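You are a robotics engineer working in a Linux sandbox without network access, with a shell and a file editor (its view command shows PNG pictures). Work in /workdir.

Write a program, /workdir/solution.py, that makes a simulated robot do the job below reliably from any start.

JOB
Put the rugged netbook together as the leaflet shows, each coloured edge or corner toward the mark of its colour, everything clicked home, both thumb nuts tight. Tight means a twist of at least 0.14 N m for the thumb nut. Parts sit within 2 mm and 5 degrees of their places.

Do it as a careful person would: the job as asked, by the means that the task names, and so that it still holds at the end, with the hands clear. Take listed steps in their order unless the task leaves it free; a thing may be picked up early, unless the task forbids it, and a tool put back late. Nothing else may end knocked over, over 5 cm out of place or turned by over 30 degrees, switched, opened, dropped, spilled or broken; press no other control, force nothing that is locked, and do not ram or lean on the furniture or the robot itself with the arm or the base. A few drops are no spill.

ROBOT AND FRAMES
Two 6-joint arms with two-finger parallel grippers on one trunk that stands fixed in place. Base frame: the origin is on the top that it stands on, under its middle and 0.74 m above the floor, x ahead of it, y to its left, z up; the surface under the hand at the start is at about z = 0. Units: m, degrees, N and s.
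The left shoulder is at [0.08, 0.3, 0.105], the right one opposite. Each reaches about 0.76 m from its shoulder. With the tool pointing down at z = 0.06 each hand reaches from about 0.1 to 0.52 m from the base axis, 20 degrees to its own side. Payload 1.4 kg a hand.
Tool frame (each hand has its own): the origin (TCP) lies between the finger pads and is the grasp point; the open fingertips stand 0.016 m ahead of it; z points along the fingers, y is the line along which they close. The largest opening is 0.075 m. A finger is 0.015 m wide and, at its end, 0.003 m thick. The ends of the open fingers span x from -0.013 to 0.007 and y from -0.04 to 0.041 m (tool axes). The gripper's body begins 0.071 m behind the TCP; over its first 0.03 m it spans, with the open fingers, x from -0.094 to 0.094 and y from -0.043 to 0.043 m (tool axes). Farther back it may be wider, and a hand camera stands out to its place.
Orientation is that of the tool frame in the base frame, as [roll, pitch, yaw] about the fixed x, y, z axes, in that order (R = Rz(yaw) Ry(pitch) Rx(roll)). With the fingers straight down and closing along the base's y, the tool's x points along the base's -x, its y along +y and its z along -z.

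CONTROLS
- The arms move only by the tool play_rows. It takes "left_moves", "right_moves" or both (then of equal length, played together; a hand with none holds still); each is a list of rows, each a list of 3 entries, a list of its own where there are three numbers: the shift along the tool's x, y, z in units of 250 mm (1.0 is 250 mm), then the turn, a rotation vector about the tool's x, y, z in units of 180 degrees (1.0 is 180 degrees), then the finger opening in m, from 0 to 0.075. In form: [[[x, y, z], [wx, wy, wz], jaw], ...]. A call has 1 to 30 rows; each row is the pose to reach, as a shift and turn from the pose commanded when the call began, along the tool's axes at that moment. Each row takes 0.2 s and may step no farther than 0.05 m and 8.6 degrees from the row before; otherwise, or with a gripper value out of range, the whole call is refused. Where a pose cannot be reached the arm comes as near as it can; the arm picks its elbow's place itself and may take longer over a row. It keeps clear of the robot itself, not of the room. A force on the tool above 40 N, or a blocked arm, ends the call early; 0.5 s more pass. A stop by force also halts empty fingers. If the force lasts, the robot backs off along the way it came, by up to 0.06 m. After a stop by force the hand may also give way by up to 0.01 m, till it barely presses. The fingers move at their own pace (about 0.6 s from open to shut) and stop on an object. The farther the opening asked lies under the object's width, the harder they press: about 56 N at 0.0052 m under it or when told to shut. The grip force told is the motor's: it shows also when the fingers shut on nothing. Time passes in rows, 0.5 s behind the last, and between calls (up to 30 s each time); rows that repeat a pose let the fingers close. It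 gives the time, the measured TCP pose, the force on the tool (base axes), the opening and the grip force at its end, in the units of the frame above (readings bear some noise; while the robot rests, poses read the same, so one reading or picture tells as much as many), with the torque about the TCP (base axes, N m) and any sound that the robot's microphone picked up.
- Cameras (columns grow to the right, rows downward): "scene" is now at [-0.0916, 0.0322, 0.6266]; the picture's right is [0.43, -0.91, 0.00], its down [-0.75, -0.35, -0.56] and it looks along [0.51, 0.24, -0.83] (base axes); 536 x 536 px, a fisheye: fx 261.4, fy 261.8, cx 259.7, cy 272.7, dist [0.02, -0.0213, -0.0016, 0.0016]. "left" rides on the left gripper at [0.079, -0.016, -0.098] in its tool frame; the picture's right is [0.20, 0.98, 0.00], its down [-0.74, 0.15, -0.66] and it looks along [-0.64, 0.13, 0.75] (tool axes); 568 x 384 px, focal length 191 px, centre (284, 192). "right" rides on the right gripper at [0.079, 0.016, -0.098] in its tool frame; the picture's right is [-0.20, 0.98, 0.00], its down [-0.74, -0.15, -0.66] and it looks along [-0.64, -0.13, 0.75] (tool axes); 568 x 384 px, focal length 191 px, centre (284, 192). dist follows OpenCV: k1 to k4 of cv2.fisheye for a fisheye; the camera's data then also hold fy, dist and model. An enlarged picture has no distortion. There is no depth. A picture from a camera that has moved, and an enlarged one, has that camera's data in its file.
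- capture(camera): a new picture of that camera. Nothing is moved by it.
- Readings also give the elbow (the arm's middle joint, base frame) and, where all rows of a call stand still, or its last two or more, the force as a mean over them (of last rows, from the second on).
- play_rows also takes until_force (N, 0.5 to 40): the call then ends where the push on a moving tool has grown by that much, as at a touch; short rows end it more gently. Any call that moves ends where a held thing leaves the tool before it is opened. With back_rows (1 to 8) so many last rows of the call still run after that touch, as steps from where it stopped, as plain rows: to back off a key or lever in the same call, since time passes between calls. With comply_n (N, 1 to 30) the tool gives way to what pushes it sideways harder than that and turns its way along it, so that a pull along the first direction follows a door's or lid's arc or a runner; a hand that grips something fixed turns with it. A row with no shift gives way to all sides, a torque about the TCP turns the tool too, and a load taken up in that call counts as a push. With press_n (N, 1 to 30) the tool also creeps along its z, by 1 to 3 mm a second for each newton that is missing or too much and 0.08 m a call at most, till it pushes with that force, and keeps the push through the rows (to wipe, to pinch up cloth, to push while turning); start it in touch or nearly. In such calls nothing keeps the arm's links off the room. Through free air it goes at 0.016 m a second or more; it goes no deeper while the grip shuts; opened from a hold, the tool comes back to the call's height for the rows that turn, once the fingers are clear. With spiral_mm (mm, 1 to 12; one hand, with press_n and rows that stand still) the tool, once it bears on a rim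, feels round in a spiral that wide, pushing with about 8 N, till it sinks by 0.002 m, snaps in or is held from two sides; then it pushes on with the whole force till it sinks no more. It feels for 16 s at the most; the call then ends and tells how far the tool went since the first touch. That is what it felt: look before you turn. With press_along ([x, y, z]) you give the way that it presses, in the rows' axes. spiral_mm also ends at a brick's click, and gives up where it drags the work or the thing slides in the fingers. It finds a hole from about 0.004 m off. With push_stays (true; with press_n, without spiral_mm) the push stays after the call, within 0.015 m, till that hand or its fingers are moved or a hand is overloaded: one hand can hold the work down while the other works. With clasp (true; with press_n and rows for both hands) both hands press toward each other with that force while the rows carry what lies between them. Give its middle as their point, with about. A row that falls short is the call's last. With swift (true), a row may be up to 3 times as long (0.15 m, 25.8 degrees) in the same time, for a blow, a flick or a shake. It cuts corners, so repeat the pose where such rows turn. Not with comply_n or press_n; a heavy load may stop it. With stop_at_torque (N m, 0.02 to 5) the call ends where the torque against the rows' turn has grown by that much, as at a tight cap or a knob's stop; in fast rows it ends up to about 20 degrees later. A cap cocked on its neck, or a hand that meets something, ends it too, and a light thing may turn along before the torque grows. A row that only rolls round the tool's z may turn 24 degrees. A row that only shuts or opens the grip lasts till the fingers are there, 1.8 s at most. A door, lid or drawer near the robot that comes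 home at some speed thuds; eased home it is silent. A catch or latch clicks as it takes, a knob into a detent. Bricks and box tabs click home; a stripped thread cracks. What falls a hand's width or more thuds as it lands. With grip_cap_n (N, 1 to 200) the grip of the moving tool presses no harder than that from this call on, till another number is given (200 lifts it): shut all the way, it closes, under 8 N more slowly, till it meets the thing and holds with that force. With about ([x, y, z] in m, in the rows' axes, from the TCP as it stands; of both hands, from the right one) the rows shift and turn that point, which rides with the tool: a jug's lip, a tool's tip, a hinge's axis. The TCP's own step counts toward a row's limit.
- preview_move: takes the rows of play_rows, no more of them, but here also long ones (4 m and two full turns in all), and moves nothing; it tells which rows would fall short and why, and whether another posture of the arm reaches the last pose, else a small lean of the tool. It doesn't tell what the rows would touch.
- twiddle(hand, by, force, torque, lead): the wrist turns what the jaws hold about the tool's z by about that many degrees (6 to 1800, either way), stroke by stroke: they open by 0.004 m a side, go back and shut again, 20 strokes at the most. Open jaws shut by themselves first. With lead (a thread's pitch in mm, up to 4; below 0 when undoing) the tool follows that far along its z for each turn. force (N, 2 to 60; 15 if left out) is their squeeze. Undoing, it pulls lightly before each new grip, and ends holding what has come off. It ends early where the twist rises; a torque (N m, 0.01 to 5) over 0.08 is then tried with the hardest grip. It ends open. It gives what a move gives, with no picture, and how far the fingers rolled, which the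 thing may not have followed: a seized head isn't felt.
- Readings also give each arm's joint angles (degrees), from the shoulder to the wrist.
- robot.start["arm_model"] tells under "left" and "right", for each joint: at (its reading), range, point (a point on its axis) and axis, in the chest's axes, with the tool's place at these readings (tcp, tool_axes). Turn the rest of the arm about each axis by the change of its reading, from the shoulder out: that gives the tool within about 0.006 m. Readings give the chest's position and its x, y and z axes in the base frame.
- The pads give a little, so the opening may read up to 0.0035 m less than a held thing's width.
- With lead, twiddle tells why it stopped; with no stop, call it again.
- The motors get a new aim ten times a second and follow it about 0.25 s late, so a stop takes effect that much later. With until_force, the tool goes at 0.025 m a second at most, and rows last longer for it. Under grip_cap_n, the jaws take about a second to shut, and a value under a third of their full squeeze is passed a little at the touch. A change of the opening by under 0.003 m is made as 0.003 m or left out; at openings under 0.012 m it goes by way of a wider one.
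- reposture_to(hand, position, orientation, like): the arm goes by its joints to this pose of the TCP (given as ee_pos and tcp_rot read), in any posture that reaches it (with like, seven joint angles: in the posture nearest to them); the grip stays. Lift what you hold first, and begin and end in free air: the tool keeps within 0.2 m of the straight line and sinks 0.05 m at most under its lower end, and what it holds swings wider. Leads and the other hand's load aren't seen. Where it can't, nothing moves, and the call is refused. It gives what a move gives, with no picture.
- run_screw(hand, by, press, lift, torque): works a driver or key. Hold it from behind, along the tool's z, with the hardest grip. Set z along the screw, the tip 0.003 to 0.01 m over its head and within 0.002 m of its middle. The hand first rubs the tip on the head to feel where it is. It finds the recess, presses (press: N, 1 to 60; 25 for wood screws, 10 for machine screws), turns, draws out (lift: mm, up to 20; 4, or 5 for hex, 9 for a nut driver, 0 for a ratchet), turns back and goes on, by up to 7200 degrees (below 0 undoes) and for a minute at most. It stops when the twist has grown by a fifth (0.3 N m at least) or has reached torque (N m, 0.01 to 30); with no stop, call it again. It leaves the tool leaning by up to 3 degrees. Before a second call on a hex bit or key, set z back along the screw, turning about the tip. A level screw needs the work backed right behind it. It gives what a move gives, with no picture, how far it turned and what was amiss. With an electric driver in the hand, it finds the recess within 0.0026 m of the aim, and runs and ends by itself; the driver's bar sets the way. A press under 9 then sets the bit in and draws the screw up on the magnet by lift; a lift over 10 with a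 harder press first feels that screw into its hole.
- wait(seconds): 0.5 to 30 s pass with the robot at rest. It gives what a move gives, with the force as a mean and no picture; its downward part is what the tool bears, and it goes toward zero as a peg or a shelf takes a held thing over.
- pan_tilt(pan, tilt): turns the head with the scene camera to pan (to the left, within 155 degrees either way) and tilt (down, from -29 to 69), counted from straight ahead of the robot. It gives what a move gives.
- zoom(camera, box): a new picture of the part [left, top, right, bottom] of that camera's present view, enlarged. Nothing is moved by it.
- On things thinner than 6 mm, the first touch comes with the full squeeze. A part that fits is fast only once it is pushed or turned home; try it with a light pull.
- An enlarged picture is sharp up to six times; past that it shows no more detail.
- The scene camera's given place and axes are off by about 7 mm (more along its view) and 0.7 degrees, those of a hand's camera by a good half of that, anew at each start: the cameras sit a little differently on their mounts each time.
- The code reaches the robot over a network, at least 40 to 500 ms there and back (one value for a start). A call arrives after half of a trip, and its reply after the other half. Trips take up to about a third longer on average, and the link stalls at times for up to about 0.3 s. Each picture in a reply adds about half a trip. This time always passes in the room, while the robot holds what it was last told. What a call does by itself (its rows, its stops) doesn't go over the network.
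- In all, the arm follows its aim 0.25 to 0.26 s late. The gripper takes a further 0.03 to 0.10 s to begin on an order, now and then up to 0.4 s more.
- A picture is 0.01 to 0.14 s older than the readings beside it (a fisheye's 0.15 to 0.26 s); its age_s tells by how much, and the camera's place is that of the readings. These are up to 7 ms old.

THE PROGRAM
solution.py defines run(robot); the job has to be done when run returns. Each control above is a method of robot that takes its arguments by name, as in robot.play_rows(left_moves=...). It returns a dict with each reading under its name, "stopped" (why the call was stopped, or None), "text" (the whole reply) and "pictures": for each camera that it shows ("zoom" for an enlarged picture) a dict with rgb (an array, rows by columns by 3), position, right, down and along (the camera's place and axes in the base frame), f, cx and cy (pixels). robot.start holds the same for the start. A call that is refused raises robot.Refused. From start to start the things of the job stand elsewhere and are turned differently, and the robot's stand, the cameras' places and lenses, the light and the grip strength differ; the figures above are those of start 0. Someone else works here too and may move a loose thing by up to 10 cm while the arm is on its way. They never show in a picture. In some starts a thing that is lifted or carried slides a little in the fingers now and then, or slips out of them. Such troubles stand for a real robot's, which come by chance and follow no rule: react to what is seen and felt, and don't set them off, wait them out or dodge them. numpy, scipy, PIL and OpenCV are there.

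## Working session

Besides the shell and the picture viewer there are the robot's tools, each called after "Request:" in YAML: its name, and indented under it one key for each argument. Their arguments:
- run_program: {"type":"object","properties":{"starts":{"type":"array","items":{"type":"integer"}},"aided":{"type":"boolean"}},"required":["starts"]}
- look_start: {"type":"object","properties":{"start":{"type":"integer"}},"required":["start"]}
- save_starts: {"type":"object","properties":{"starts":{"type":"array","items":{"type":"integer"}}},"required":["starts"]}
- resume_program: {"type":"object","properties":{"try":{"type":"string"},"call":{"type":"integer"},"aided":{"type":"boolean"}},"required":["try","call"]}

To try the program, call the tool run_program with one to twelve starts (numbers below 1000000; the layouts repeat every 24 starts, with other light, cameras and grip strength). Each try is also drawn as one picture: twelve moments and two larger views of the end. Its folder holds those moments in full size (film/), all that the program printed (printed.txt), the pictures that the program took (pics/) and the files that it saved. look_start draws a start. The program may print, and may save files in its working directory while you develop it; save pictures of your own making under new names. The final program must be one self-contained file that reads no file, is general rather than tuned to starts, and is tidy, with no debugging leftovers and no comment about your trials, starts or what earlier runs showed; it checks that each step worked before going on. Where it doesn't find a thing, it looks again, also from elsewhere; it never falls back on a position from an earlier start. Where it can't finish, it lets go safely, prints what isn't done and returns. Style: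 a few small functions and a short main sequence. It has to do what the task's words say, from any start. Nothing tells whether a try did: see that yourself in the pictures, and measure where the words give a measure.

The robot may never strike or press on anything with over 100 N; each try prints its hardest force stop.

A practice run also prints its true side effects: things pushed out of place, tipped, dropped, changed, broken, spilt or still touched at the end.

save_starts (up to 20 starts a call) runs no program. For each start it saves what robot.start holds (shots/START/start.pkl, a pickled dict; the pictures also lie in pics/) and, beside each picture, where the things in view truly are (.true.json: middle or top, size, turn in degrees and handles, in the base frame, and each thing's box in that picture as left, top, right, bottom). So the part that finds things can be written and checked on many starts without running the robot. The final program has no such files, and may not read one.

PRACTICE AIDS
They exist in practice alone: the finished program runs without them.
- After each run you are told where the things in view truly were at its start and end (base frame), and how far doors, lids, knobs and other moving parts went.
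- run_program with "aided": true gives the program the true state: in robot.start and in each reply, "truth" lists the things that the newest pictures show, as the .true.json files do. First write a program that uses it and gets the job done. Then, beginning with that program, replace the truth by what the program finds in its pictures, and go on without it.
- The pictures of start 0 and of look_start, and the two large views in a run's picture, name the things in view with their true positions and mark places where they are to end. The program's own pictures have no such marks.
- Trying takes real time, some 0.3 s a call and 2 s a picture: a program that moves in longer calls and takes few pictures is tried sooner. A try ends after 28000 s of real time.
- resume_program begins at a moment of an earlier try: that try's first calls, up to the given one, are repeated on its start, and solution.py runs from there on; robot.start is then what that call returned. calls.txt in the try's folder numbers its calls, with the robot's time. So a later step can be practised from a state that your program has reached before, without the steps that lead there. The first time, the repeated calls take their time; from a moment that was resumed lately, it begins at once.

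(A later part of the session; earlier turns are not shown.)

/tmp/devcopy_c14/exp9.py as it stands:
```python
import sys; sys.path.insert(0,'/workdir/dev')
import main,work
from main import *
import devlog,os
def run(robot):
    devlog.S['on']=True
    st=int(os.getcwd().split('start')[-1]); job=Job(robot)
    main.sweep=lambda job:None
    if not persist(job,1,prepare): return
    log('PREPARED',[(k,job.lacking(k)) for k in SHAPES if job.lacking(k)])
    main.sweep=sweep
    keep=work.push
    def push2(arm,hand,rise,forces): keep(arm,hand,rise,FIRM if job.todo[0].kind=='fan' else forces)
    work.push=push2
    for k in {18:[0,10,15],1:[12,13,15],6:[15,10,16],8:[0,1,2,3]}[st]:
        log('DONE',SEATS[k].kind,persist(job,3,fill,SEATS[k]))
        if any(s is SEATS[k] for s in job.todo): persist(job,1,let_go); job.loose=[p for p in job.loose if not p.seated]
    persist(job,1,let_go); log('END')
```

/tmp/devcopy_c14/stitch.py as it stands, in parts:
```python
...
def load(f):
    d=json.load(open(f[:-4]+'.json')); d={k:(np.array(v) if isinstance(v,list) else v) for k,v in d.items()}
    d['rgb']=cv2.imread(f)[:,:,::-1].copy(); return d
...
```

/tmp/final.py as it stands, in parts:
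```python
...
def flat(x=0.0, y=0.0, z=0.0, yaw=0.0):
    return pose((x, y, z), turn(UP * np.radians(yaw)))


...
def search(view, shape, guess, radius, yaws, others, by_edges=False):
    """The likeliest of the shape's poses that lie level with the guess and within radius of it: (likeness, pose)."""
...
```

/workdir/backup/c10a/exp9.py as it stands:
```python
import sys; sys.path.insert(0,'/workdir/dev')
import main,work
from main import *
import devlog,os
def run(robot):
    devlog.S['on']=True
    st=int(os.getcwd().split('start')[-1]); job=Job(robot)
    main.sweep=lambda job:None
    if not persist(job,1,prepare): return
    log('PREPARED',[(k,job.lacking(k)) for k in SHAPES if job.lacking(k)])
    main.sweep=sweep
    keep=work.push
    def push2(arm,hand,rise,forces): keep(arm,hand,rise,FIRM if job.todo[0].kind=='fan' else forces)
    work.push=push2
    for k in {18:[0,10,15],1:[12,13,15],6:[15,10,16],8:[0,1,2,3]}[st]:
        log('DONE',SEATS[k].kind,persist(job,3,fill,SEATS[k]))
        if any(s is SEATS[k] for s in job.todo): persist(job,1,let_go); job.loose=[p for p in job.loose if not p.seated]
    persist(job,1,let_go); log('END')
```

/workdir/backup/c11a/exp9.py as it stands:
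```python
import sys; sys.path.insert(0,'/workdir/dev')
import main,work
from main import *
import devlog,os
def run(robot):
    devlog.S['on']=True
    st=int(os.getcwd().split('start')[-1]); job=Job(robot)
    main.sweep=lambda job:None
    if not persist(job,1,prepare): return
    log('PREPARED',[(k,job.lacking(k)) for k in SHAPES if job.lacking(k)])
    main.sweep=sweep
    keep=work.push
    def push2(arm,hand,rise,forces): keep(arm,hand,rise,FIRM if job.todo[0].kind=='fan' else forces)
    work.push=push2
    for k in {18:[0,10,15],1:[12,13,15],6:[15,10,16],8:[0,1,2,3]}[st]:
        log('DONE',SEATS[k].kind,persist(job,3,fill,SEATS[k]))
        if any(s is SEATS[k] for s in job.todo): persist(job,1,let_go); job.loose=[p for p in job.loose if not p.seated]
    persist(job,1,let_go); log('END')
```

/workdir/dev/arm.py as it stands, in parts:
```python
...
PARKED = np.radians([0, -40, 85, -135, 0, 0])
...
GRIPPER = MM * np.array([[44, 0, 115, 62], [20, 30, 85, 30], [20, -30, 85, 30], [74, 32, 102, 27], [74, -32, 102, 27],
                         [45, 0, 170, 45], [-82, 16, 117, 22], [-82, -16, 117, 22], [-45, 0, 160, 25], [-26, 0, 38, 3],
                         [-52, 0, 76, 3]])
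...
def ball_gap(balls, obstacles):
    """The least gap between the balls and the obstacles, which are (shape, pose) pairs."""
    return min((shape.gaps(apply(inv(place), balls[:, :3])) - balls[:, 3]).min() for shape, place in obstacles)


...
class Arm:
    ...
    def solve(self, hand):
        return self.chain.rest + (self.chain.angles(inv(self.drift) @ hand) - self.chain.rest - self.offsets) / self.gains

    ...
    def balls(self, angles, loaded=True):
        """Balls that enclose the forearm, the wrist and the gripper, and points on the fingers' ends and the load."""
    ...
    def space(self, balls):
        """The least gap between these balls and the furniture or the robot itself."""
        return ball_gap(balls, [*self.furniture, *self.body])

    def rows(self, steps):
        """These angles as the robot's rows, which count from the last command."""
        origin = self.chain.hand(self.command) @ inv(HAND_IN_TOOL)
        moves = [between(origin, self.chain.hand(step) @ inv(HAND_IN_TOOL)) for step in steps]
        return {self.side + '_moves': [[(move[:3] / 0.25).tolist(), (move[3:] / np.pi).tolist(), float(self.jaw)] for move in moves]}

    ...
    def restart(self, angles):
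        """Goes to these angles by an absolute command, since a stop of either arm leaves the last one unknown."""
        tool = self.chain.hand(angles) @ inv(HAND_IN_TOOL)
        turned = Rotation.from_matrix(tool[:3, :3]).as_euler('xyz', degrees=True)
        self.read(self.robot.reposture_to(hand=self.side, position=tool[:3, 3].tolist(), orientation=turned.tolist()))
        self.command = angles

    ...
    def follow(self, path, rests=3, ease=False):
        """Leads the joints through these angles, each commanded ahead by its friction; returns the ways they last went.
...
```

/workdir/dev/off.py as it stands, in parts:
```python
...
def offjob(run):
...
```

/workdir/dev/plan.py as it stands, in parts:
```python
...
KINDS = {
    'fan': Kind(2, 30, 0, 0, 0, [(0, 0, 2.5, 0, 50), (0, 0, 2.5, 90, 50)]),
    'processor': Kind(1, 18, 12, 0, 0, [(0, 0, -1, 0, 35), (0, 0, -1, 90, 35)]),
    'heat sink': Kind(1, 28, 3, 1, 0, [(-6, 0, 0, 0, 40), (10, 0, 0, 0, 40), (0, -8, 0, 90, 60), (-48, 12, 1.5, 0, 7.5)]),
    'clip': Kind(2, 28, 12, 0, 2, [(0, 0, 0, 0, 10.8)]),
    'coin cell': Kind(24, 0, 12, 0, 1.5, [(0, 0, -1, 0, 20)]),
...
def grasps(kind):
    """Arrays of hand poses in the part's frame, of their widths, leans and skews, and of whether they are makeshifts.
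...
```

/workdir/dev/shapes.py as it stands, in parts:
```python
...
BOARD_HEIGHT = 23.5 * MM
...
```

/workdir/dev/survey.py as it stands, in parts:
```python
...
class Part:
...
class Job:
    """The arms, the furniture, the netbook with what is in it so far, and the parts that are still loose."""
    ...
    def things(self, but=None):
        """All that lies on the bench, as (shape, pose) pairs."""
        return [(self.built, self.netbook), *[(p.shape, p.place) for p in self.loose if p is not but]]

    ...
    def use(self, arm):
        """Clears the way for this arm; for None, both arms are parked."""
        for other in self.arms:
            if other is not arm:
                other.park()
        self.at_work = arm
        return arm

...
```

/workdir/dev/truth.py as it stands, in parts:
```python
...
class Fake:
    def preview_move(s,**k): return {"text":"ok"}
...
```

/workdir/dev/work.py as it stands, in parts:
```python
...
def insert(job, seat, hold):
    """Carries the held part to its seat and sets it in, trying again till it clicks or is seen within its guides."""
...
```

```bash
cd /workdir/dev; cat > t_cand.py <<'EOF'
from off import *
cases=[('022_start0','foot',flat(.159,.291,0,0),(.288,.15),[]),('025_start9','speaker',flat(.09,.183,0,10),(.239,.201),[('nut',.089,.095)]),
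 ('025_start9','nut',flat(.036,-.148),(.239,.201),[]),('025_start9','nut',flat(.089,.095),(.239,.201),[])]
out=[]; jobs={}
for c,(run,kind,place,net,near) in enumerate(cases):
    job=jobs[run]=jobs.get(run) or offjob(run)[0]; job.netbook=flat(*net,BOARD_HEIGHT,-90)
    part=Part(kind,place); job.loose=[part]+[Part(k,flat(x,y)) for k,x,y in near]; things=job.things(part)
    poses,widths,leans,skews,mk=grasps(kind); turns=KINDS[kind].turns if kind!='speaker' else 1
    hands=np.array([place@flat(yaw=360*k/turns)@poses for k in range(turns)]); got=[]
    for arm in job.arms:
        A=arm.solve(hands); lim=np.degrees(np.nan_to_num(np.minimum(A-arm.chain.limits[0],arm.chain.limits[1]-A).min(-1),nan=-1))
        for k,n in np.argwhere((lim>2)&(np.nan_to_num(A[...,2])>.35)&(np.nan_to_num(A[...,2])<np.radians(150))):
            if turns>2 and n>=19: continue
            b=arm.balls(A[k,n],loaded=False)[:-2]; cl=(b[:,2]-b[:,3]).min()
            cam=np.linalg.norm((hands[k,n]@np.r_[GRIPPER[6,:3]*[1,0,1],1])[:2]-arm.base[:2,3]); sp=arm.space(b); tg=ball_gap(b[b[:,3]>.01],things)
            if cl>0 and cam>.07 and sp>-.03 and tg>-.012: got.append((c,arm.side,A[k,n],hands[k,n],[leans[n],np.degrees(skews[n]),widths[n]*1e3,cam*1e3,sp*1e3,tg*1e3]))
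    print(c,len(got),sum(g[1]=='left' for g in got))
    got=sorted(got,key=lambda g:-min(g[4][4],g[4][5]+5,g[4][3]-90,2*(135-np.degrees(g[2][2]))))[:(70,70,30,20)[c]]
    out+=got
pickle.dump(out,open('/workdir/tmp/cand.pkl','wb')); print(len(out))
EOF
timeout 100 python3 t_cand.py
cat > /workdir/solution.py <<'EOF'
import sys; sys.path.insert(0,'/workdir/dev')
from main import *
import pickle,os
def run(robot):
    job=Job(robot); job.use(None); out=[]; st=int(os.getcwd().split('start')[-1])
    C=pickle.load(open('/workdir/tmp/cand.pkl','rb'))
    for arm in job.arms:
        arm.jaw=.034; arm.restart(arm.ready)
        for i,(c,side,a,hand,info) in enumerate(C):
            if side!=arm.side or i%4!=st: continue
            high=a.copy(); high[1]-=.25; high[3]+=.1
            steps=list(np.linspace(arm.ready,high,16)[1:])+list(np.linspace(high,a,11)[1:])
            try: text=robot.preview_move(**arm.rows(steps))['text']
            except robot.Refused as e: text='REFUSED '+str(e)
            out.append((i,text))
        arm.follow([PARKED],rests=0)
    pickle.dump(out,open('prev.pkl','wb'))
EOF
```

```text
0 155 155
1 127 124
2 260 61
3 286 173
190
```

Request:
run_program:
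  starts: [0,1,2,3]
  aided: true

```text
start 0: the program ran to its end; ended at 24 s after 56 calls; force stops 0; side effects: none; picture: runs/036_start0/film.png
truly, at the start (base frame, m): processor middle [0.176, -0.091, 0.014], turned 7.0 degrees; blower fan middle [0.487, 0.285, 0.006], turned 106.0 degrees; copper heat sink middle [0.374, -0.286, 0.009], turned 82.0 degrees; slim disk middle [0.499, 0.421, 0.005], turned 0.0 degrees; charging inlet middle [0.479, -0.025, 0.006], turned -136.0 degrees; speaker middle [0.139, 0.057, 0.006], turned -3.0 degrees; speaker middle [0.468, 0.171, 0.006], turned 124.0 degrees; service cover middle [0.15, 0.533, 0.006], turned -101.0 degrees; spring clip middle [0.215, -0.272, 0.014], turned -23.0 degrees; blue memory board middle [0.245, -0.102, 0.014], turned -83.0 degrees; blue memory board middle [0.258, -0.206, 0.014], turned -83.0 degrees; wireless card middle [0.185, -0.16, 0.014], turned -83.0 degrees; coin cell middle [0.193, -0.22, 0.014], turned -83.0 degrees; netbook battery middle [0.416, 0.479, 0.01], turned -90.0 degrees; rubber foot middle [0.32, 0.336, 0.007], turned -8.0 degrees; rubber foot middle [0.66, 0.398, 0.007], turned -59.0 degrees
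truly, at the end (base frame, m): processor middle [0.176, -0.091, 0.014], turned 7.0 degrees; blower fan middle [0.487, 0.285, 0.006], turned 106.0 degrees; copper heat sink middle [0.374, -0.286, 0.009], turned 82.0 degrees; slim disk middle [0.499, 0.421, 0.005], turned 0.0 degrees; charging inlet middle [0.479, -0.025, 0.006], turned -136.0 degrees; speaker middle [0.139, 0.057, 0.006], turned -3.0 degrees; speaker middle [0.468, 0.171, 0.006], turned 124.0 degrees; service cover middle [0.15, 0.533, 0.006], turned -101.0 degrees; spring clip middle [0.215, -0.272, 0.014], turned -23.0 degrees; blue memory board middle [0.245, -0.102, 0.014], turned -83.0 degrees; blue memory board middle [0.258, -0.206, 0.014], turned -83.0 degrees; wireless card middle [0.185, -0.16, 0.014], turned -83.0 degrees; coin cell middle [0.193, -0.22, 0.014], turned -83.0 degrees; netbook battery middle [0.416, 0.479, 0.01], turned -90.0 degrees; rubber foot middle [0.32, 0.336, 0.007], turned -8.0 degrees; rubber foot middle [0.66, 0.398, 0.007], turned -59.0 degrees

start 1: the program ran to its end; ended at 34 s after 56 calls; force stops 0; side effects: none; picture: runs/036_start1/film.png
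truly, at the start (base frame, m): processor middle [0.231, -0.007, 0.014], turned -2.0 degrees; blower fan middle [0.438, 0.353, 0.006], turned -165.0 degrees; copper heat sink middle [0.461, -0.166, 0.005], turned -173.0 degrees; slim disk middle [0.445, 0.236, 0.005], turned -1.0 degrees; charging inlet middle [0.415, 0.134, 0.006], turned 32.0 degrees; speaker middle [0.494, -0.053, 0.006], turned -147.0 degrees; speaker middle [0.439, 0.075, 0.006], turned 102.0 degrees; service cover middle [0.096, 0.549, 0.006], turned -132.0 degrees; spring clip middle [0.24, -0.193, 0.014], turned -32.0 degrees; blue memory board middle [0.297, -0.03, 0.014], turned -92.0 degrees; blue memory board middle [0.294, -0.135, 0.014], turned -92.0 degrees; wireless card middle [0.229, -0.077, 0.014], turned -92.0 degrees; coin cell middle [0.227, -0.137, 0.014], turned -92.0 degrees; thumb nut middle [0.215, -0.322, 0.005], turned -86.0 degrees; thumb nut middle [0.299, -0.301, 0.005], turned 121.0 degrees; netbook battery middle [0.384, 0.547, 0.01], turned -90.0 degrees
truly, at the end (base frame, m): processor middle [0.231, -0.007, 0.014], turned -2.0 degrees; blower fan middle [0.438, 0.353, 0.006], turned -165.0 degrees; copper heat sink middle [0.461, -0.166, 0.005], turned -173.0 degrees; slim disk middle [0.445, 0.236, 0.005], turned -1.0 degrees; charging inlet middle [0.415, 0.134, 0.006], turned 32.0 degrees; speaker middle [0.494, -0.053, 0.006], turned -147.0 degrees; speaker middle [0.439, 0.075, 0.006], turned 102.0 degrees; service cover middle [0.096, 0.549, 0.006], turned -132.0 degrees; spring clip middle [0.24, -0.193, 0.014], turned -32.0 degrees; blue memory board middle [0.297, -0.03, 0.014], turned -92.0 degrees; blue memory board middle [0.294, -0.135, 0.014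], turned -92.0 degrees; wireless card middle [0.229, -0.077, 0.014], turned -92.0 degrees; coin cell middle [0.227, -0.137, 0.014], turned -92.0 degrees; thumb nut middle [0.215, -0.322, 0.005], turned -86.0 degrees; thumb nut middle [0.299, -0.301, 0.005], turned 121.0 degrees; netbook battery middle [0.384, 0.547, 0.01], turned -90.0 degrees

start 2: the program ran to its end; ended at 37 s after 55 calls; force stops 0; side effects: none; picture: runs/036_start2/film.png
truly, at the start (base frame, m): processor middle [0.108, -0.031, 0.014], turned 7.0 degrees; blower fan middle [0.607, 0.513, 0.006], turned 122.0 degrees; copper heat sink middle [0.353, -0.241, 0.007], turned -67.0 degrees; slim disk middle [0.433, 0.262, 0.005], turned 82.0 degrees; charging inlet middle [0.315, 0.408, 0.006], turned -127.0 degrees; speaker middle [0.363, -0.038, 0.006], turned 63.0 degrees; speaker middle [0.502, -0.077, 0.006], turned 17.0 degrees; service cover middle [0.123, 0.504, 0.006], turned 5.0 degrees; spring clip middle [0.146, -0.213, 0.014], turned -23.0 degrees; blue memory board middle [0.177, -0.043, 0.014], turned -83.0 degrees; blue memory board middle [0.19, -0.147, 0.014], turned -83.0 degrees; wireless card middle [0.117, -0.101, 0.014], turned -83.0 degrees; coin cell middle [0.124, -0.16, 0.014], turned -83.0 degrees; thumb nut middle [0.176, -0.305, 0.005], turned 59.0 degrees; thumb nut middle [0.403, 0.164, 0.005], turned -167.0 degrees; netbook battery middle [0.381, 0.496, 0.01], turned -89.0 degrees
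truly, at the end (base frame, m): processor middle [0.108, -0.031, 0.014], turned 7.0 degrees; blower fan middle [0.607, 0.513, 0.006], turned 122.0 degrees; copper heat sink middle [0.353, -0.241, 0.007], turned -67.0 degrees; slim disk middle [0.433, 0.262, 0.005], turned 82.0 degrees; charging inlet middle [0.315, 0.408, 0.006], turned -127.0 degrees; speaker middle [0.363, -0.038, 0.006], turned 63.0 degrees; speaker middle [0.502, -0.077, 0.006], turned 17.0 degrees; service cover middle [0.123, 0.504, 0.006], turned 5.0 degrees; spring clip middle [0.146, -0.213, 0.014], turned -23.0 degrees; blue memory board middle [0.177, -0.043, 0.014], turned -83.0 degrees; blue memory board middle [0.19, -0.147, 0.014], turned -83.0 degrees; wireless card middle [0.117, -0.101, 0.014], turned -83.0 degrees; coin cell middle [0.124, -0.16, 0.014], turned -83.0 degrees; thumb nut middle [0.176, -0.305, 0.005], turned 59.0 degrees; thumb nut middle [0.403, 0.164, 0.005], turned -167.0 degrees; netbook battery middle [0.381, 0.496, 0.01], turned -89.0 degrees

start 3: the program ran to its end; ended at 29 s after 55 calls; force stops 0; side effects: none; picture: runs/036_start3/film.png
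truly, at the start (base frame, m): processor middle [0.216, -0.066, 0.014], turned 4.0 degrees; blower fan middle [0.477, 0.242, 0.006], turned -1.0 degrees; copper heat sink middle [0.491, -0.322, 0.003], turned 94.0 degrees; slim disk middle [0.093, 0.135, 0.005], turned -62.0 degrees; charging inlet middle [0.477, 0.138, 0.006], turned 176.0 degrees; speaker middle [0.472, -0.022, 0.006], turned -165.0 degrees; speaker middle [0.588, -0.085, 0.006], turned 114.0 degrees; service cover middle [0.203, 0.516, 0.006], turned 62.0 degrees; spring clip middle [0.242, -0.249, 0.014], turned -27.0 degrees; blue memory board middle [0.284, -0.081, 0.014], turned -86.0 degrees; blue memory board middle [0.29, -0.186, 0.014], turned -86.0 degrees; wireless card middle [0.22, -0.136, 0.014], turned -86.0 degrees; coin cell middle [0.224, -0.195, 0.014], turned -86.0 degrees; thumb nut middle [0.198, -0.329, 0.005], turned -55.0 degrees; thumb nut middle [0.567, -0.217, 0.005], turned 173.0 degrees; netbook battery middle [0.422, 0.427, 0.01], turned 110.0 degrees
truly, at the end (base frame, m): processor middle [0.216, -0.066, 0.014], turned 4.0 degrees; blower fan middle [0.477, 0.242, 0.006], turned -1.0 degrees; copper heat sink middle [0.491, -0.322, 0.003], turned 94.0 degrees; slim disk middle [0.093, 0.135, 0.005], turned -62.0 degrees; charging inlet middle [0.477, 0.138, 0.006], turned 176.0 degrees; speaker middle [0.472, -0.022, 0.006], turned -165.0 degrees; speaker middle [0.588, -0.085, 0.006], turned 114.0 degrees; service cover middle [0.203, 0.516, 0.006], turned 62.0 degrees; spring clip middle [0.242, -0.249, 0.014], turned -27.0 degrees; blue memory board middle [0.284, -0.081, 0.014], turned -86.0 degrees; blue memory board middle [0.29, -0.186, 0.014],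 turned -86.0 degrees; wireless card middle [0.22, -0.136, 0.014], turned -86.0 degrees; coin cell middle [0.224, -0.195, 0.014], turned -86.0 degrees; thumb nut middle [0.198, -0.329, 0.005], turned -55.0 degrees; netbook battery middle [0.422, 0.427, 0.01], turned 110.0 degrees; rubber foot middle [0.48, 0.186, 0.007], turned -20.0 degrees
```

```bash
cd /workdir/dev; cat > t_res.py <<'EOF'
import pickle,glob,re,sys,numpy as np
C=pickle.load(open('/workdir/tmp/cand.pkl','rb')); R=dict(x for f in glob.glob(f'/workdir/runs/{sys.argv[1]}_*/prev.pkl') for x in pickle.load(open(f,'rb')))
seen=set(); n={}
for i,(c,side,a,h,info) in enumerate(C):
    t=R.get(i,'?'); m=re.search(r'would meet.{0,50}',t); rows=re.search(r'[Rr]ows? ([\d, to-]+)',t)
    key=(c,bool(m)); n[key]=n.get(key,0)+1
    if n[key]<=16: print(c,side[0],np.round(info).astype(int),np.degrees(a).round().astype(int),(rows[1][:9] if rows else ''),m[0][10:45] if m else 'OK')
    if bool(m) not in seen: seen.add(bool(m)); print('   ',t[:400])
print(n)
EOF
python3 t_res.py 036
```

```text
0 l [ 40   0  18 101  13  18] [  44   10  128 -102  -19   24] 15, 16, 1  the robot's body; short by 0.006 m
    left hand would fall short: row 15, 16, 17, 18, 19, 20 (row 15: the arm would meet the robot's body; short by 0.006 m and 4.0 degrees; another posture of the arm reaches the last pose)
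0 l [ 40   0  18 103  18   4] [  35   13  123 -100  -16   20]  OK
    every row is in reach
0 l [35  0 18 99 11 13] [  43    4  130 -103  -18   27] 15, 16, 1  the robot's body; short by 0.012 m
0 l [30  0 18 98 10  7] [  41   -2  131 -104  -16   31] 14, 15, 1  the robot's body; short by 0.006 m
0 l [35  0 18 98 11 -1] [  33    8  125 -101  -15   22]  OK
0 l [40  0 18 99  4 28] [  55    5  133 -104  -22   29] 14, 15, 1  the robot's body; short by 0.008 m
0 l [25  0 18 99 11  7] [  38   -8  133 -104  -15   34] 14, 15, 1  the robot's body; short by 0.011 m
0 l [30  0 18 94  6  3] [  32    2  127 -102  -14   25] 15, 16, 1  the robot's body; short by 0.005 m
0 l [20  0 18 93  5 -1] [ -40  -11  132 -105   11  -33] 14, 15, 1  the robot's body; short by 0.007 m
0 l [15  0 18 95  7  5] [ -38  -17  134 -105    9  -36] 14, 15, 1  the robot's body; short by 0.012 m
0 l [ 20   0  18 101  12   4] [  35  -14  134 -105  -13   38] 13, 14, 1  the robot's body; short by 0.003 m
0 l [ 35   0  18 100   6  23] [  52   -1  135 -104  -20   32] 14, 15, 1  the robot's body; short by 0.013 m
0 l [25  0 18 91  3  2] [  30   -4  129 -103  -12   28] 15, 16, 1  the robot's body; short by 0.01 m 
0 l [10  0 18 93  5  7] [  22  -21  135 -106   -6   37] 14, 15, 1  the robot's body; short by 0.012 m
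0 l [40  0 18 98  4  5] [ -68    4  135 -104   23  -30] 14, 15, 1  the robot's body; short by 0.012 m
0 l [15  0 18 91  3  4] [  25  -15  133 -105   -9   34] 14, 15, 1  the robot's body; short by 0.008 m
0 l [20  0 18 90  2 -1] [  28  -10  131 -104  -11   31] 15, 16, 1  the robot's body; short by 0.015 m
0 l [10  0 18 97 10  7] [ -34  -22  135 -106    7  -40] 13, 14, 1  the robot's body; short by 0.003 m
0 l [30  0 18 89  5 -6] [  23    5  124 -101  -11   19]  OK
0 l [35  0 18 97 12 -6] [ 24  11 122 -99 -12  17]  OK
0 l [ 40   0  18 105  22  -8] [ 25  16 119 -98 -13  15]  OK
0 l [25  0 18 84 -3 -8] [  22   -1  126 -103  -10   21]  OK
1 l [ 15  24  16 114   8  33] [-104  -12  131 -108   10  -41] 13, 14, 1  the robot's body; short by 0.015 m
1 l [ 25  12  16 121   7  23] [-115   -6  131 -107   17  -40] 12, 13, 1  the robot's body; short by 0.006 m
1 l [ 35   0  16 121  10  32] [-127    1  132 -106   23  -38] 12, 13, 1  the robot's body; short by 0.011 m
1 l [ 20  12  16 122  16  27] [-112  -11  132 -107   14  -44] 12, 13, 1  the robot's body; short by 0.005 m
1 l [ 10  24  16 116  18  38] [-101  -17  132 -108    7  -44] 13, 14, 1  the robot's body; short by 0.016 m
1 l [  5  24  16 107  20   4] [ -56  -20  133 -109   -3   42] 15, 16, 1  the robot's body; short by 0.018 m
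1 l [ 10  24  16 106  18  -1] [ -53  -15  131 -108   -6   39] 15, 16, 1  the robot's body; short by 0.018 m
1 l [ 10  12  16 119  28  -1] [ -49  -18  133 -108   -7   47] 14, 15, 1  the robot's body; short by 0.01 m 
1 l [ 30   0  16 123  19  31] [-124   -5  133 -107   21  -42] 12, 13, 1  the robot's body; short by 0.011 m
1 l [ 15  12  16 125  25  33] [-109  -16  134 -108   11  -48] 12, 13, 1  the robot's body; short by 0.005 m
1 l [  5  24  16 118  22  42] [ -97  -22  134 -109    4  -49] 13, 14, 1  the robot's body; short by 0.017 m
1 l [ 40   0  16 121   2  35] [-129    7  130 -106   25  -34] 12, 13, 1  the robot's body; short by 0.013 m
1 l [  5  12  16 122  25   4] [ -53  -22  134 -109   -4   51] 14, 15, 1  the robot's body; short by 0.011 m
1 l [  0  24  16 109  22   8] [ -60  -25  134 -110    0   46] 14, 15, 1  the robot's body; short by 0.003 m
1 l [ 10  12  16 128  22  38] [-105  -20  135 -108    8  -53] 12, 13, 1  the robot's body; short by 0.005 m
1 l [ 25   0  16 127  19  35] [-121  -10  135 -107   19  -46] 12, 13, 1  the robot's body; short by 0.01 m 
2 r [ 25   0  20 152  20 140] [ 132    1  125 -108  -18   45] 12, 13, 1  the robot's body; short by 0.019 m
2 r [ 20   0  20 153  23 138] [ 129   -4  127 -110  -15   49] 12, 15, 1  the robot's body; short by 0.009 m
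2 r [ 30   0  20 152  16 146] [ 135    5  124 -107  -21   41] 11, 12, 1  the robot's body; short by 0.006 m
2 r [ 15   0  20 154  24 138] [ 126   -8  128 -111  -12   53] 15, 16, 1  the robot's body; short by 0.017 m
2 r [ 10   0  20 157  24 138] [ 123  -12  129 -112   -8   57] 14, 15, 1  the robot's body; short by 0.003 m
2 r [-25   0  20 209  24 138] [ 110  -18  130 -103  -23 -112] 14, 15, 1  the robot's body; short by 0.011 m
2 r [ 35   0  20 153  10 103] [  60    9  123 -106   24  -39] 15, 16, 1  the robot's body; short by 0.019 m
2 r [ 30   0  20 156  18 155] [ 141   -1  130 -110  -24   50] 11, 12, 1  the robot's body; short by 0.015 m
2 r [ 35   0  20 154  10 127] [  53    3  130 -110   27  -48] 14, 15, 1  the robot's body; short by 0.011 m
2 r [ 30   0  20 153  10 113] [  62    4  125 -108   21  -43] 15, 16, 1  the robot's body; short by 0.022 m
2 r [-25   0  20 204  18 131] [  88  -19  130 -104   24  109] 14, 15, 1  the robot's body; short by 0.016 m
2 r [ 35   0  20 153   9 152] [ 137   11  122 -105  -23   38] 11, 12, 1  the robot's body; short by 0.011 m
2 r [ 35   0  20 154   9 157] [ 143    4  129 -109  -27   46] 11, 12, 1  the robot's body; short by 0.021 m
2 r [  5   0  20 159  24 138] [ 119  -16  131 -112   -4   61] 14, 15, 1  the robot's body; short by 0.006 m
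2 r [  0   0  20 142   9 126] [ 112  -16  130 -113    0   53] 15, 16, 1  the robot's body; short by 0.011 m
2 r [-20   0  20 205  18 138] [ 105  -20  131 -105  -19 -106] 14, 15, 1  the robot's body; short by 0.012 m
3 l [  0   0  20 191  17  14] [ -72   -4  120 -116    0   57]  OK
3 r [  0   0  20 419  17  14] [  79   29   78 -108    0  -94]  OK
3 l [  5   0  20 172  15   9] [ -71    2  115 -113   -3   41]  OK
3 r [  5   0  20 432  15   9] [  78   26   84 -112    5 -108]  OK
3 l [  5   0  20 191  14   9] [ -69   -1  118 -114   -4   53]  OK
3 r [  5   0  20 416  14   9] [  77   29   79 -109    5  -92]  OK
3 l [ -5   0  20 191  13  17] [ -75   -7  122 -117    4   60]  OK
3 r [ -5   0  20 423  13  17] [  81   30   77 -106   -5  -97]  OK
3 l [  0   0  20 169  10  14] [ -73   -2  118 -116    0   43]  OK
3 r [  0   0  20 438  10  14] [  80   27   82 -109    0 -110]  OK
3 l [ 10   0  20 176  17   5] [ -69    6  112 -111   -6   39]  OK
3 l [ 10   0  20 192  12   5] [ -66    3  116 -112   -8   50]  OK
3 r [ 10   0  20 427  17   5] [  75   25   87 -115   10 -106]  OK
3 r [ 10   0  20 412  12   5] [  75   30   80 -110   10  -90]  OK
3 l [ 10   0  20 162   9   5] [ -72    8  110 -109   -5   27]  OK
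3 l [-35   0  20 231   5   4] [ -64   -6  123 -110  -34 -103]  OK
{(0, True): 64, (0, False): 6, (1, True): 70, (2, True): 30, (3, False): 20}
```

```bash
cd /workdir/dev; cat > t_res2.py <<'EOF'
import pickle,glob,re,sys,numpy as np
C=pickle.load(open('/workdir/tmp/cand.pkl','rb')); R=dict(x for f in glob.glob(f'/workdir/runs/{sys.argv[1]}_*/prev.pkl') for x in pickle.load(open(f,'rb')))
n={}
for i,(c,side,a,h,info) in enumerate(C):
    t=R.get(i,'?'); rows=re.search(r'short: row ([\d, ]+)(.{0,25})',t)
    if not rows: continue
    n[c]=n.get(c,0)+1
    if n[c]%6==1: print(c,side[0],np.round(info).astype(int),np.degrees(a).round().astype(int),t[27:190])
EOF
python3 t_res2.py 036; cat exp9.py | head -40; ls t_*.py | tr '\n' ' '
```

```text
0 l [ 40   0  18 101  13  18] [  44   10  128 -102  -19   24]  row 15, 16, 17, 18, 19, 20 (row 15: the arm would meet the robot's body; short by 0.006 m and 4.0 degrees; another posture of the arm reaches the last pose)
0 l [20  0 18 93  5 -1] [ -40  -11  132 -105   11  -33]  row 14, 15, 16, 17, 18, 19, 20, 21, 22, 23, 24, 25 (row 14: the arm would meet the robot's body; short by 0.007 m and 2.0 degrees; no clear posture reaches the la
0 l [40  0 18 98  4  5] [ -68    4  135 -104   23  -30]  row 14, 15, 16, 17, 18, 19, 20, 21, 22, 23, 24, 25 (row 14: the arm would meet the robot's body; short by 0.012 m and 7.0 degrees; no clear posture reaches the la
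0 l [ 30   0  18 102   3  17] [  50   -8  136 -104  -19   36]  row 13, 14, 15, 16, 17, 18, 19, 20, 21, 22, 23, 24, 25 (row 13: the arm would meet the robot's body; short by 0.007 m and 4.0 degrees; no clear posture reaches th
0 l [ 15   0  18 108   3   5] [ -44  -21  137 -105   11  -45]  row 13, 14, 15, 16, 17, 18, 19, 20, 21, 22, 23, 24, 25 (row 13: the arm would meet the robot's body; short by 0.011 m and 4.0 degrees; no clear posture reaches th
0 l [ 10   0  18 112   1  11] [ -40  -27  138 -105    8  -50]  row 13, 14, 15, 16, 17, 18, 19, 20, 21, 22, 23, 24, 25 (row 13: the arm would meet the robot's body; short by 0.015 m and 6.0 degrees; no clear posture reaches th
0 l [  5   0  18 118  -2  13] [ -35  -31  138 -104    4  -55]  row 12, 13, 14, 15, 16, 17, 18, 19, 20, 21, 22, 23, 24, 25 (row 12: the arm would meet the robot's body; short by 0.005 m and 2.0 degrees; no clear posture reache
0 l [ 5  0 18 83 -5 12] [ -25  -24  135 -107    3  -35]  row 13, 14, 15, 16, 17, 18, 19, 20, 21, 22, 23, 24, 25 (row 13: the arm would meet the robot's body; short by 0.013 m and 3.0 degrees; no clear posture reaches th
0 l [-10   0  18  91   2  21] [ -11  -40  139 -106   -7  -48]  row 13, 14, 15, 16, 17, 18, 19, 20, 21, 22, 23, 24, 25 (row 13: the arm would meet the robot's body; short by 0.012 m and 3.0 degrees; no clear posture reaches th
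0 l [15  0 18 81 -6  2] [ -31  -13  131 -105    7  -28]  row 13, 14, 15, 16, 17, 18, 19, 20, 21, 22, 23, 24, 25 (row 13: the arm would meet the robot's body; short by 0.007 m and 2.0 degrees; no clear posture reaches th
0 l [ 15   0  18 120  -9   5] [ -51  -27  140 -104   12  -53]  row 12, 13, 14, 15, 16, 17, 18, 19, 20, 21, 22, 23, 24, 25 (row 12: the arm would meet the robot's body; short by 0.009 m and 4.0 degrees; no clear posture reache
1 l [ 15  24  16 114   8  33] [-104  -12  131 -108   10  -41]  row 13, 14, 15, 16, 17, 18, 19, 20, 21, 22, 23, 24, 25 (row 13: the arm would meet the robot's body; short by 0.015 m and 10.0 degrees; no clear posture reaches t
1 l [ 10  24  16 106  18  -1] [ -53  -15  131 -108   -6   39]  row 15, 16, 17, 18, 19, 20, 21, 22, 23, 24, 25 (row 15: the arm would meet the robot's body; short by 0.018 m and 1.0 degrees; no clear posture reaches the last p
1 l [  5  12  16 122  25   4] [ -53  -22  134 -109   -4   51]  row 14, 15, 16, 17, 18, 19, 20, 21, 22, 23, 24, 25 (row 14: the arm would meet the robot's body; short by 0.011 m and 0.0 degrees; no clear posture reaches the la
1 l [-25   0  16 176   8  18] [ -61  -28  135  -99  -24 -111]  row 13, 14, 15, 16, 17, 18, 19, 20, 21, 22, 23, 24, 25 (row 13: the arm would meet the robot's body; short by 0.016 m and 9.0 degrees; no clear posture reaches th
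1 l [-35  12  16 165   8   2] [ -46  -24  136  -97  -32 -116]  row 13, 14, 15, 16, 17, 18, 19, 20, 21, 22, 23, 24, 25 (row 13: the arm would meet the robot's body; short by 0.019 m and 10.0 degrees; no clear posture reaches t
1 l [ 15  24  16 107  19  -7] [ -50  -10  129 -107   -9   35]  row 15, 16, 17, 18, 19, 20, 21, 22, 23, 24, 25 (row 15: the arm would meet the robot's body; short by 0.018 m and 1.0 degrees; no clear posture reaches the last p
1 l [ -5  24  16 124  19  31] [ -88  -30  136 -109   -4  -58]  row 12, 13, 14, 15, 16, 17, 18, 19, 20, 21, 22, 23, 24, 25 (row 12: the arm would meet the robot's body; short by 0.003 m and 2.0 degrees; no clear posture reache
1 l [ 15   0  16 135  15  33] [-113  -20  136 -108   13  -56]  row 12, 13, 14, 15, 16, 17, 18, 19, 20, 21, 22, 23, 24, 25 (row 12: the arm would meet the robot's body; short by 0.007 m and 5.0 degrees; no clear posture reache
1 l [ -5  12  16 141  14  37] [ -89  -31  137 -107   -5  -69]  row 12, 13, 14, 15, 16, 17, 18, 19, 20, 21, 22, 23, 24, 25 (row 12: the arm would meet the robot's body; short by 0.004 m and 2.0 degrees; no clear posture reache
1 l [-10  24  16 128  16  26] [ -82  -33  137 -109   -9  -64]  row 12, 13, 14, 15, 16, 17, 18, 19, 20, 21, 22, 23, 24, 25 (row 12: the arm would meet the robot's body; short by 0.003 m and 2.0 degrees; no clear posture reache
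1 l [-10  12  16 166   8  14] [ -69  -33  137 -104   10   91]  row 13, 14, 15, 16, 17, 18, 19, 20, 21, 22, 23, 24, 25 (row 13: the arm would meet the robot's body; short by 0.016 m and 3.0 degrees; no clear posture reaches th
1 l [ 20  24  16 114  -5  27] [-107   -7  129 -107   12  -37]  row 13, 14, 15, 16, 17, 18, 19, 20, 21, 22, 23, 24, 25 (row 13: the arm would meet the robot's body; short by 0.014 m and 10.0 degrees; no clear posture reaches t
2 r [ 25   0  20 152  20 140] [ 132    1  125 -108  -18   45] : row 12, 13, 14, 15, 16, 17, 18, 19, 20, 21, 22, 23, 24, 25 (row 12: the arm would meet the robot's body; short by 0.019 m and 12.0 degrees; another posture of th
2 r [ 35   0  20 153  10 103] [  60    9  123 -106   24  -39] : row 15, 16, 17, 18, 19, 20, 21, 22, 23, 24, 25 (row 15: the arm would meet the robot's body; short by 0.019 m and 2.0 degrees; no clear posture reaches the last 
2 r [ 35   0  20 154   9 157] [ 143    4  129 -109  -27   46] : row 11, 12, 13, 14, 15, 16, 17, 18, 19, 20, 21, 22, 23, 24, 25 (row 11: the arm would meet the robot's body; short by 0.021 m and 13.0 degrees; no clear posture 
2 r [ 25   0  20 160  25 153] [ 137   -6  131 -111  -21   55] : row 11, 12, 14, 15, 16, 17, 18, 19, 20, 21, 22, 23, 24, 25 (row 11: the arm would meet the robot's body; short by 0.005 m and 3.0 degrees; no clear posture reach
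2 r [ -5   0  20 143  11 129] [ 108  -20  131 -114    4   57] : row 15, 16, 17, 18, 19, 20, 21, 22, 23, 24, 25 (row 15: the arm would meet the robot's body; short by 0.014 m and 8.0 degrees; no clear posture reaches the last 
import sys; sys.path.insert(0,'/workdir/dev')
from main import *
import pickle,time,re
def rows_for(arm,steps):
    origin=arm.chain.hand(arm.command)@inv(HAND_IN_TOOL)
    moves=[between(origin,arm.chain.hand(s)@inv(HAND_IN_TOOL)) for s in steps]
    return [[(m[:3]/.25).tolist(),(m[3:]/np.pi).tolist(),.044] for m in moves]
def run(robot):
    job=Job(robot); job.use(None); arm=job.arms[1]
    arm.jaw=.044; arm.restart(arm.ready)
    rng=np.random.default_rng(int(abs(robot.start['left_ee_pos'][2])*1e6)); out=[]; t0=time.time()
    while time.time()-t0<200:
        r=rng.choice([rng.uniform(.09,.22),rng.uniform(.09,.5)]); z=rng.choice([.003,rng.uniform(0,.1)])
        hand=arm.base@flat(r,0,z,rng.uniform(-180,180))@pose(rotation=turn([0,np.radians(rng.uniform(-45,45)),0]))
        a=arm.solve(hand)
        if not arm.chain.room(a)>2: continue
        b=arm.balls(a)
        if (b[:-2,2]-b[:-2,3]).min()<0: continue
        first=a.copy(); first[0]=np.radians(35)
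        heads=np.radians(np.linspace(35,112,21)[1:])
        steps=list(np.linspace(arm.ready,first,11)[1:])+[np.r_[h,a[1:]] for h in heads]
        try: reply=robot.preview_move(right_moves=rows_for(arm,steps))
        except robot.Refused as e: out.append((np.array(steps),'REFUSED '+str(e))); continue
        out.append((np.array(steps),reply['text']))
    pickle.dump((robot.start['arm_model'],out),open('prev.pkl','wb')); print(len(out)); print(out[0][1][:900])
t_19.py t_19b.py t_19c.py t_19d.py t_19e.py t_bat.py t_body.py t_cand.py t_chain.py t_choose.py t_clip.py t_coin.py t_col.py t_ext.py t_fan.py t_far.py t_fing.py t_fitbody.py t_hr.py t_hr2.py t_hr3.py t_inlet.py t_lay.py t_mat.py t_meas.py t_mem.py t_mos.py t_near.py t_net.py t_ov.py t_plan.py t_prev.py t_prev2.py t_reg.py t_reg2.py t_res.py t_res2.py t_roll.py t_rum.py t_sink.py t_spk.py t_survey.py t_sw.py t_top.py t_trav.py t_why.py t_x.py 
```

```bash
cd /workdir/dev; cat ed.py; cat mont.py | head -20; r=/workdir/runs/035_start38; awk '$2>1250 && $2<1950' $r/calls.txt | awk '{printf "%s:%d:%s ",$1,$2,substr($4,1,4)}' | tr ' ' '\n' | grep -v ":play" | tr '\n' ' '
```

```text
def sub(path, old, new):
    path='/workdir/dev/'+path; s=open(path).read()
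    assert s.count(old)==1,(path,old[:70],s.count(old))
    open(path,'w').write(s.replace(old,new))
def span(path, first, nxt, new):
    path='/workdir/dev/'+path; s=open(path).read(); a=s.index(first); b=s.index(nxt,a+1) if nxt else len(s)
    open(path,'w').write(s[:a]+new+s[b:])
import sys,glob
from PIL import Image, ImageDraw
def mont(fs,out,cols=3,rot=False,gain=1.0,scale=1):
    ims=[Image.open(f).convert('RGB') for f in fs]
    if scale!=1: ims=[i.resize((int(i.width*scale),int(i.height*scale)),Image.LANCZOS) for i in ims]
    w=max(i.width for i in ims);h=max(i.height for i in ims)
    rows=(len(ims)+cols-1)//cols
    M=Image.new('RGB',(w*cols,h*rows))
    for k,(i,f) in enumerate(zip(ims,fs)):
        if rot: i=i.rotate(180)
        if gain!=1: i=i.point(lambda v:min(255,int(255*(v/255)**(1/gain))))
        ImageDraw.Draw(i).text((2,2),f.split('/')[-1],fill=(255,255,0))
        M.paste(i,(w*(k%cols),h*(k//cols)))
    M.save(out)
if __name__=='__main__':
    import argparse
    a=argparse.ArgumentParser(); a.add_argument('fs',nargs='+'); a.add_argument('-o',default='/workdir/tmp/m0.png'); a.add_argument('-c',type=int,default=3); a.add_argument('-r',action='store_true'); a.add_argument('-g',type=float,default=1); a.add_argument('-s',type=float,default=1)
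    a=a.parse_args(); mont(a.fs,a.o,a.c,a.r,a.g,a.s)
609:1251:zoom 611:1253:zoom 620:1271:repo 624:1284:pan_ 625:1285:wait 626:1285:zoom 627:1292:pan_ 628:1293:wait 629:1293:zoom 630:1310:repo 633:1320:capt 634:1320:zoom 638:1364:repo 640:1370:zoom 642:1374:zoom 645:1386:pan_ 646:1387:wait 647:1388:zoom 648:1402:repo 650:1408:capt 651:1409:zoom 654:1450:repo 657:1459:capt 658:1459:zoom 662:1501:pan_ 663:1502:wait 664:1502:zoom 665:1504:pan_ 666:1505:wait 667:1505:zoom 668:1506:pan_ 669:1507:wait 670:1507:zoom 671:1509:pan_ 672:1510:wait 673:1510:zoom 674:1511:pan_ 675:1512:wait 676:1512:zoom 677:1514:pan_ 678:1515:wait 679:1515:zoom 680:1538:repo 682:1543:capt 683:1544:zoom 686:1579:repo 688:1584:capt 689:1585:zoom 692:1625:repo 694:1631:capt 695:1632:zoom 698:1667:repo 700:1673:capt 701:1673:zoom 704:1703:repo 706:1710:zoom 709:1723:zoom 712:1737:repo 714:1741:zoom 717:1755:zoom 721:1771:repo 724:1778:zoom 727:1795:zoom 730:1807:zoom 732:1815:zoom 735:1827:repo 737:1831:zoom 739:1840:zoom 742:1853:repo 745:1861:zoom 749:1875:pan_ 750:1876:wait 751:1876:zoom 752:1882:pan_ 753:1883:wait 754:1883:zoom 755:1900:repo 757:1906:capt 758:1907:zoom 761:1943:repo 
```

```bash
cd /workdir/dev; r=/workdir/runs/035_start38; awk '$1>=585 && $1<=624 {printf "%s:%d:%s ",$1,$2,substr($4,1,4)}' $r/calls.txt; ls $r/pics/*.png | sed 's#.*/##' | sort -n | awk 'NR>125 && NR<190' | tr '\n' ' '; grep -c "zoom\|capture" <(head -626 $r/calls.txt)
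```

```text
585:1200:play 586:1201:play 587:1203:play 588:1204:play 589:1206:play 590:1207:play 591:1209:play 592:1215:play 593:1217:play 594:1218:play 595:1220:play 596:1221:play 597:1222:play 598:1223:play 599:1224:play 600:1225:play 601:1227:play 602:1229:play 603:1230:prev 604:1231:prev 605:1240:play 606:1243:play 607:1245:repo 608:1251:play 609:1251:zoom 610:1253:play 611:1253:zoom 612:1256:play 613:1257:play 614:1258:play 615:1260:play 616:1262:play 617:1263:play 618:1265:play 619:1270:play 620:1271:repo 621:1273:play 622:1279:play 623:1283:play 624:1284:pan_ 787_zoom.png 791_zoom.png 793_zoom.png 798_zoom.png 800_zoom.png 806_zoom.png 812_zoom.png 815_zoom.png 819_left.png 820_zoom.png 826_right.png 827_zoom.png 833_zoom.png 836_zoom.png 839_zoom.png 842_zoom.png 845_zoom.png 849_zoom.png 852_left.png 853_zoom.png 858_right.png 859_zoom.png 865_left.png 866_zoom.png 871_right.png 872_zoom.png 877_zoom.png 880_zoom.png 886_zoom.png 889_zoom.png 896_zoom.png 899_zoom.png 902_zoom.png 904_zoom.png 909_zoom.png 911_zoom.png 918_zoom.png 924_zoom.png 927_zoom.png 930_left.png 931_zoom.png 937_right.png 938_zoom.png 945_zoom.png 948_zoom.png 951_zoom.png 954_zoom.png 957_zoom.png 960_zoom.png 963_left.png 964_zoom.png 969_right.png 970_zoom.png 975_left.png 976_zoom.png 982_right.png 983_zoom.png 988_zoom.png 991_zoom.png 996_zoom.png 999_zoom.png 1006_zoom.png 1009_zoom.png 1012_zoom.png 93
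```

```bash
cd /workdir/dev; r=/workdir/runs/035_start38; ls $r/pics/*.png | sed 's#.*/##' | sort -n | awk 'NR>60 && NR<112' | tr '\n' ' '; python3 mont.py $(ls $r/pics/{609,611,626,629,634,640,642,647,651}_zoom.png 2>/dev/null) -c 3 -s 0.7
```

```text
362_zoom.png 367_zoom.png 376_left.png 387_zoom.png 399_left.png 402_zoom.png 410_zoom.png 413_zoom.png 423_zoom.png 433_left.png 435_zoom.png 441_zoom.png 445_zoom.png 461_zoom.png 497_zoom.png 510_right.png 512_zoom.png 519_zoom.png 526_left.png 540_zoom.png 542_zoom.png 569_zoom.png 578_left.png 580_zoom.png 588_zoom.png 591_zoom.png 596_zoom.png 598_zoom.png 606_right.png 608_zoom.png 616_zoom.png 619_zoom.png 637_zoom.png 663_zoom.png 665_zoom.png 681_zoom.png 684_zoom.png 688_left.png 689_zoom.png 696_zoom.png 698_zoom.png 703_zoom.png 706_left.png 707_zoom.png 714_right.png 715_zoom.png 721_zoom.png 724_zoom.png 727_zoom.png 730_zoom.png 733_zoom.png usage: mont.py [-h] [-o O] [-c C] [-r] [-g G] [-s S] fs [fs ...]
mont.py: error: the following arguments are required: fs
```

View /workdir/tmp/m0.png

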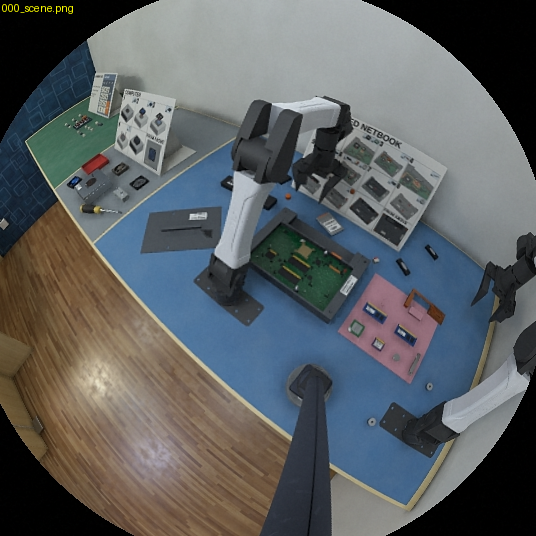

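```bash
cd /workdir/dev; r=/workdir/runs/035_start38; python3 mont.py $r/pics/{663,665,681,684,689,696,698,707,715}_zoom.png -c 3 -s 0.7
```

```text
(no output)
```

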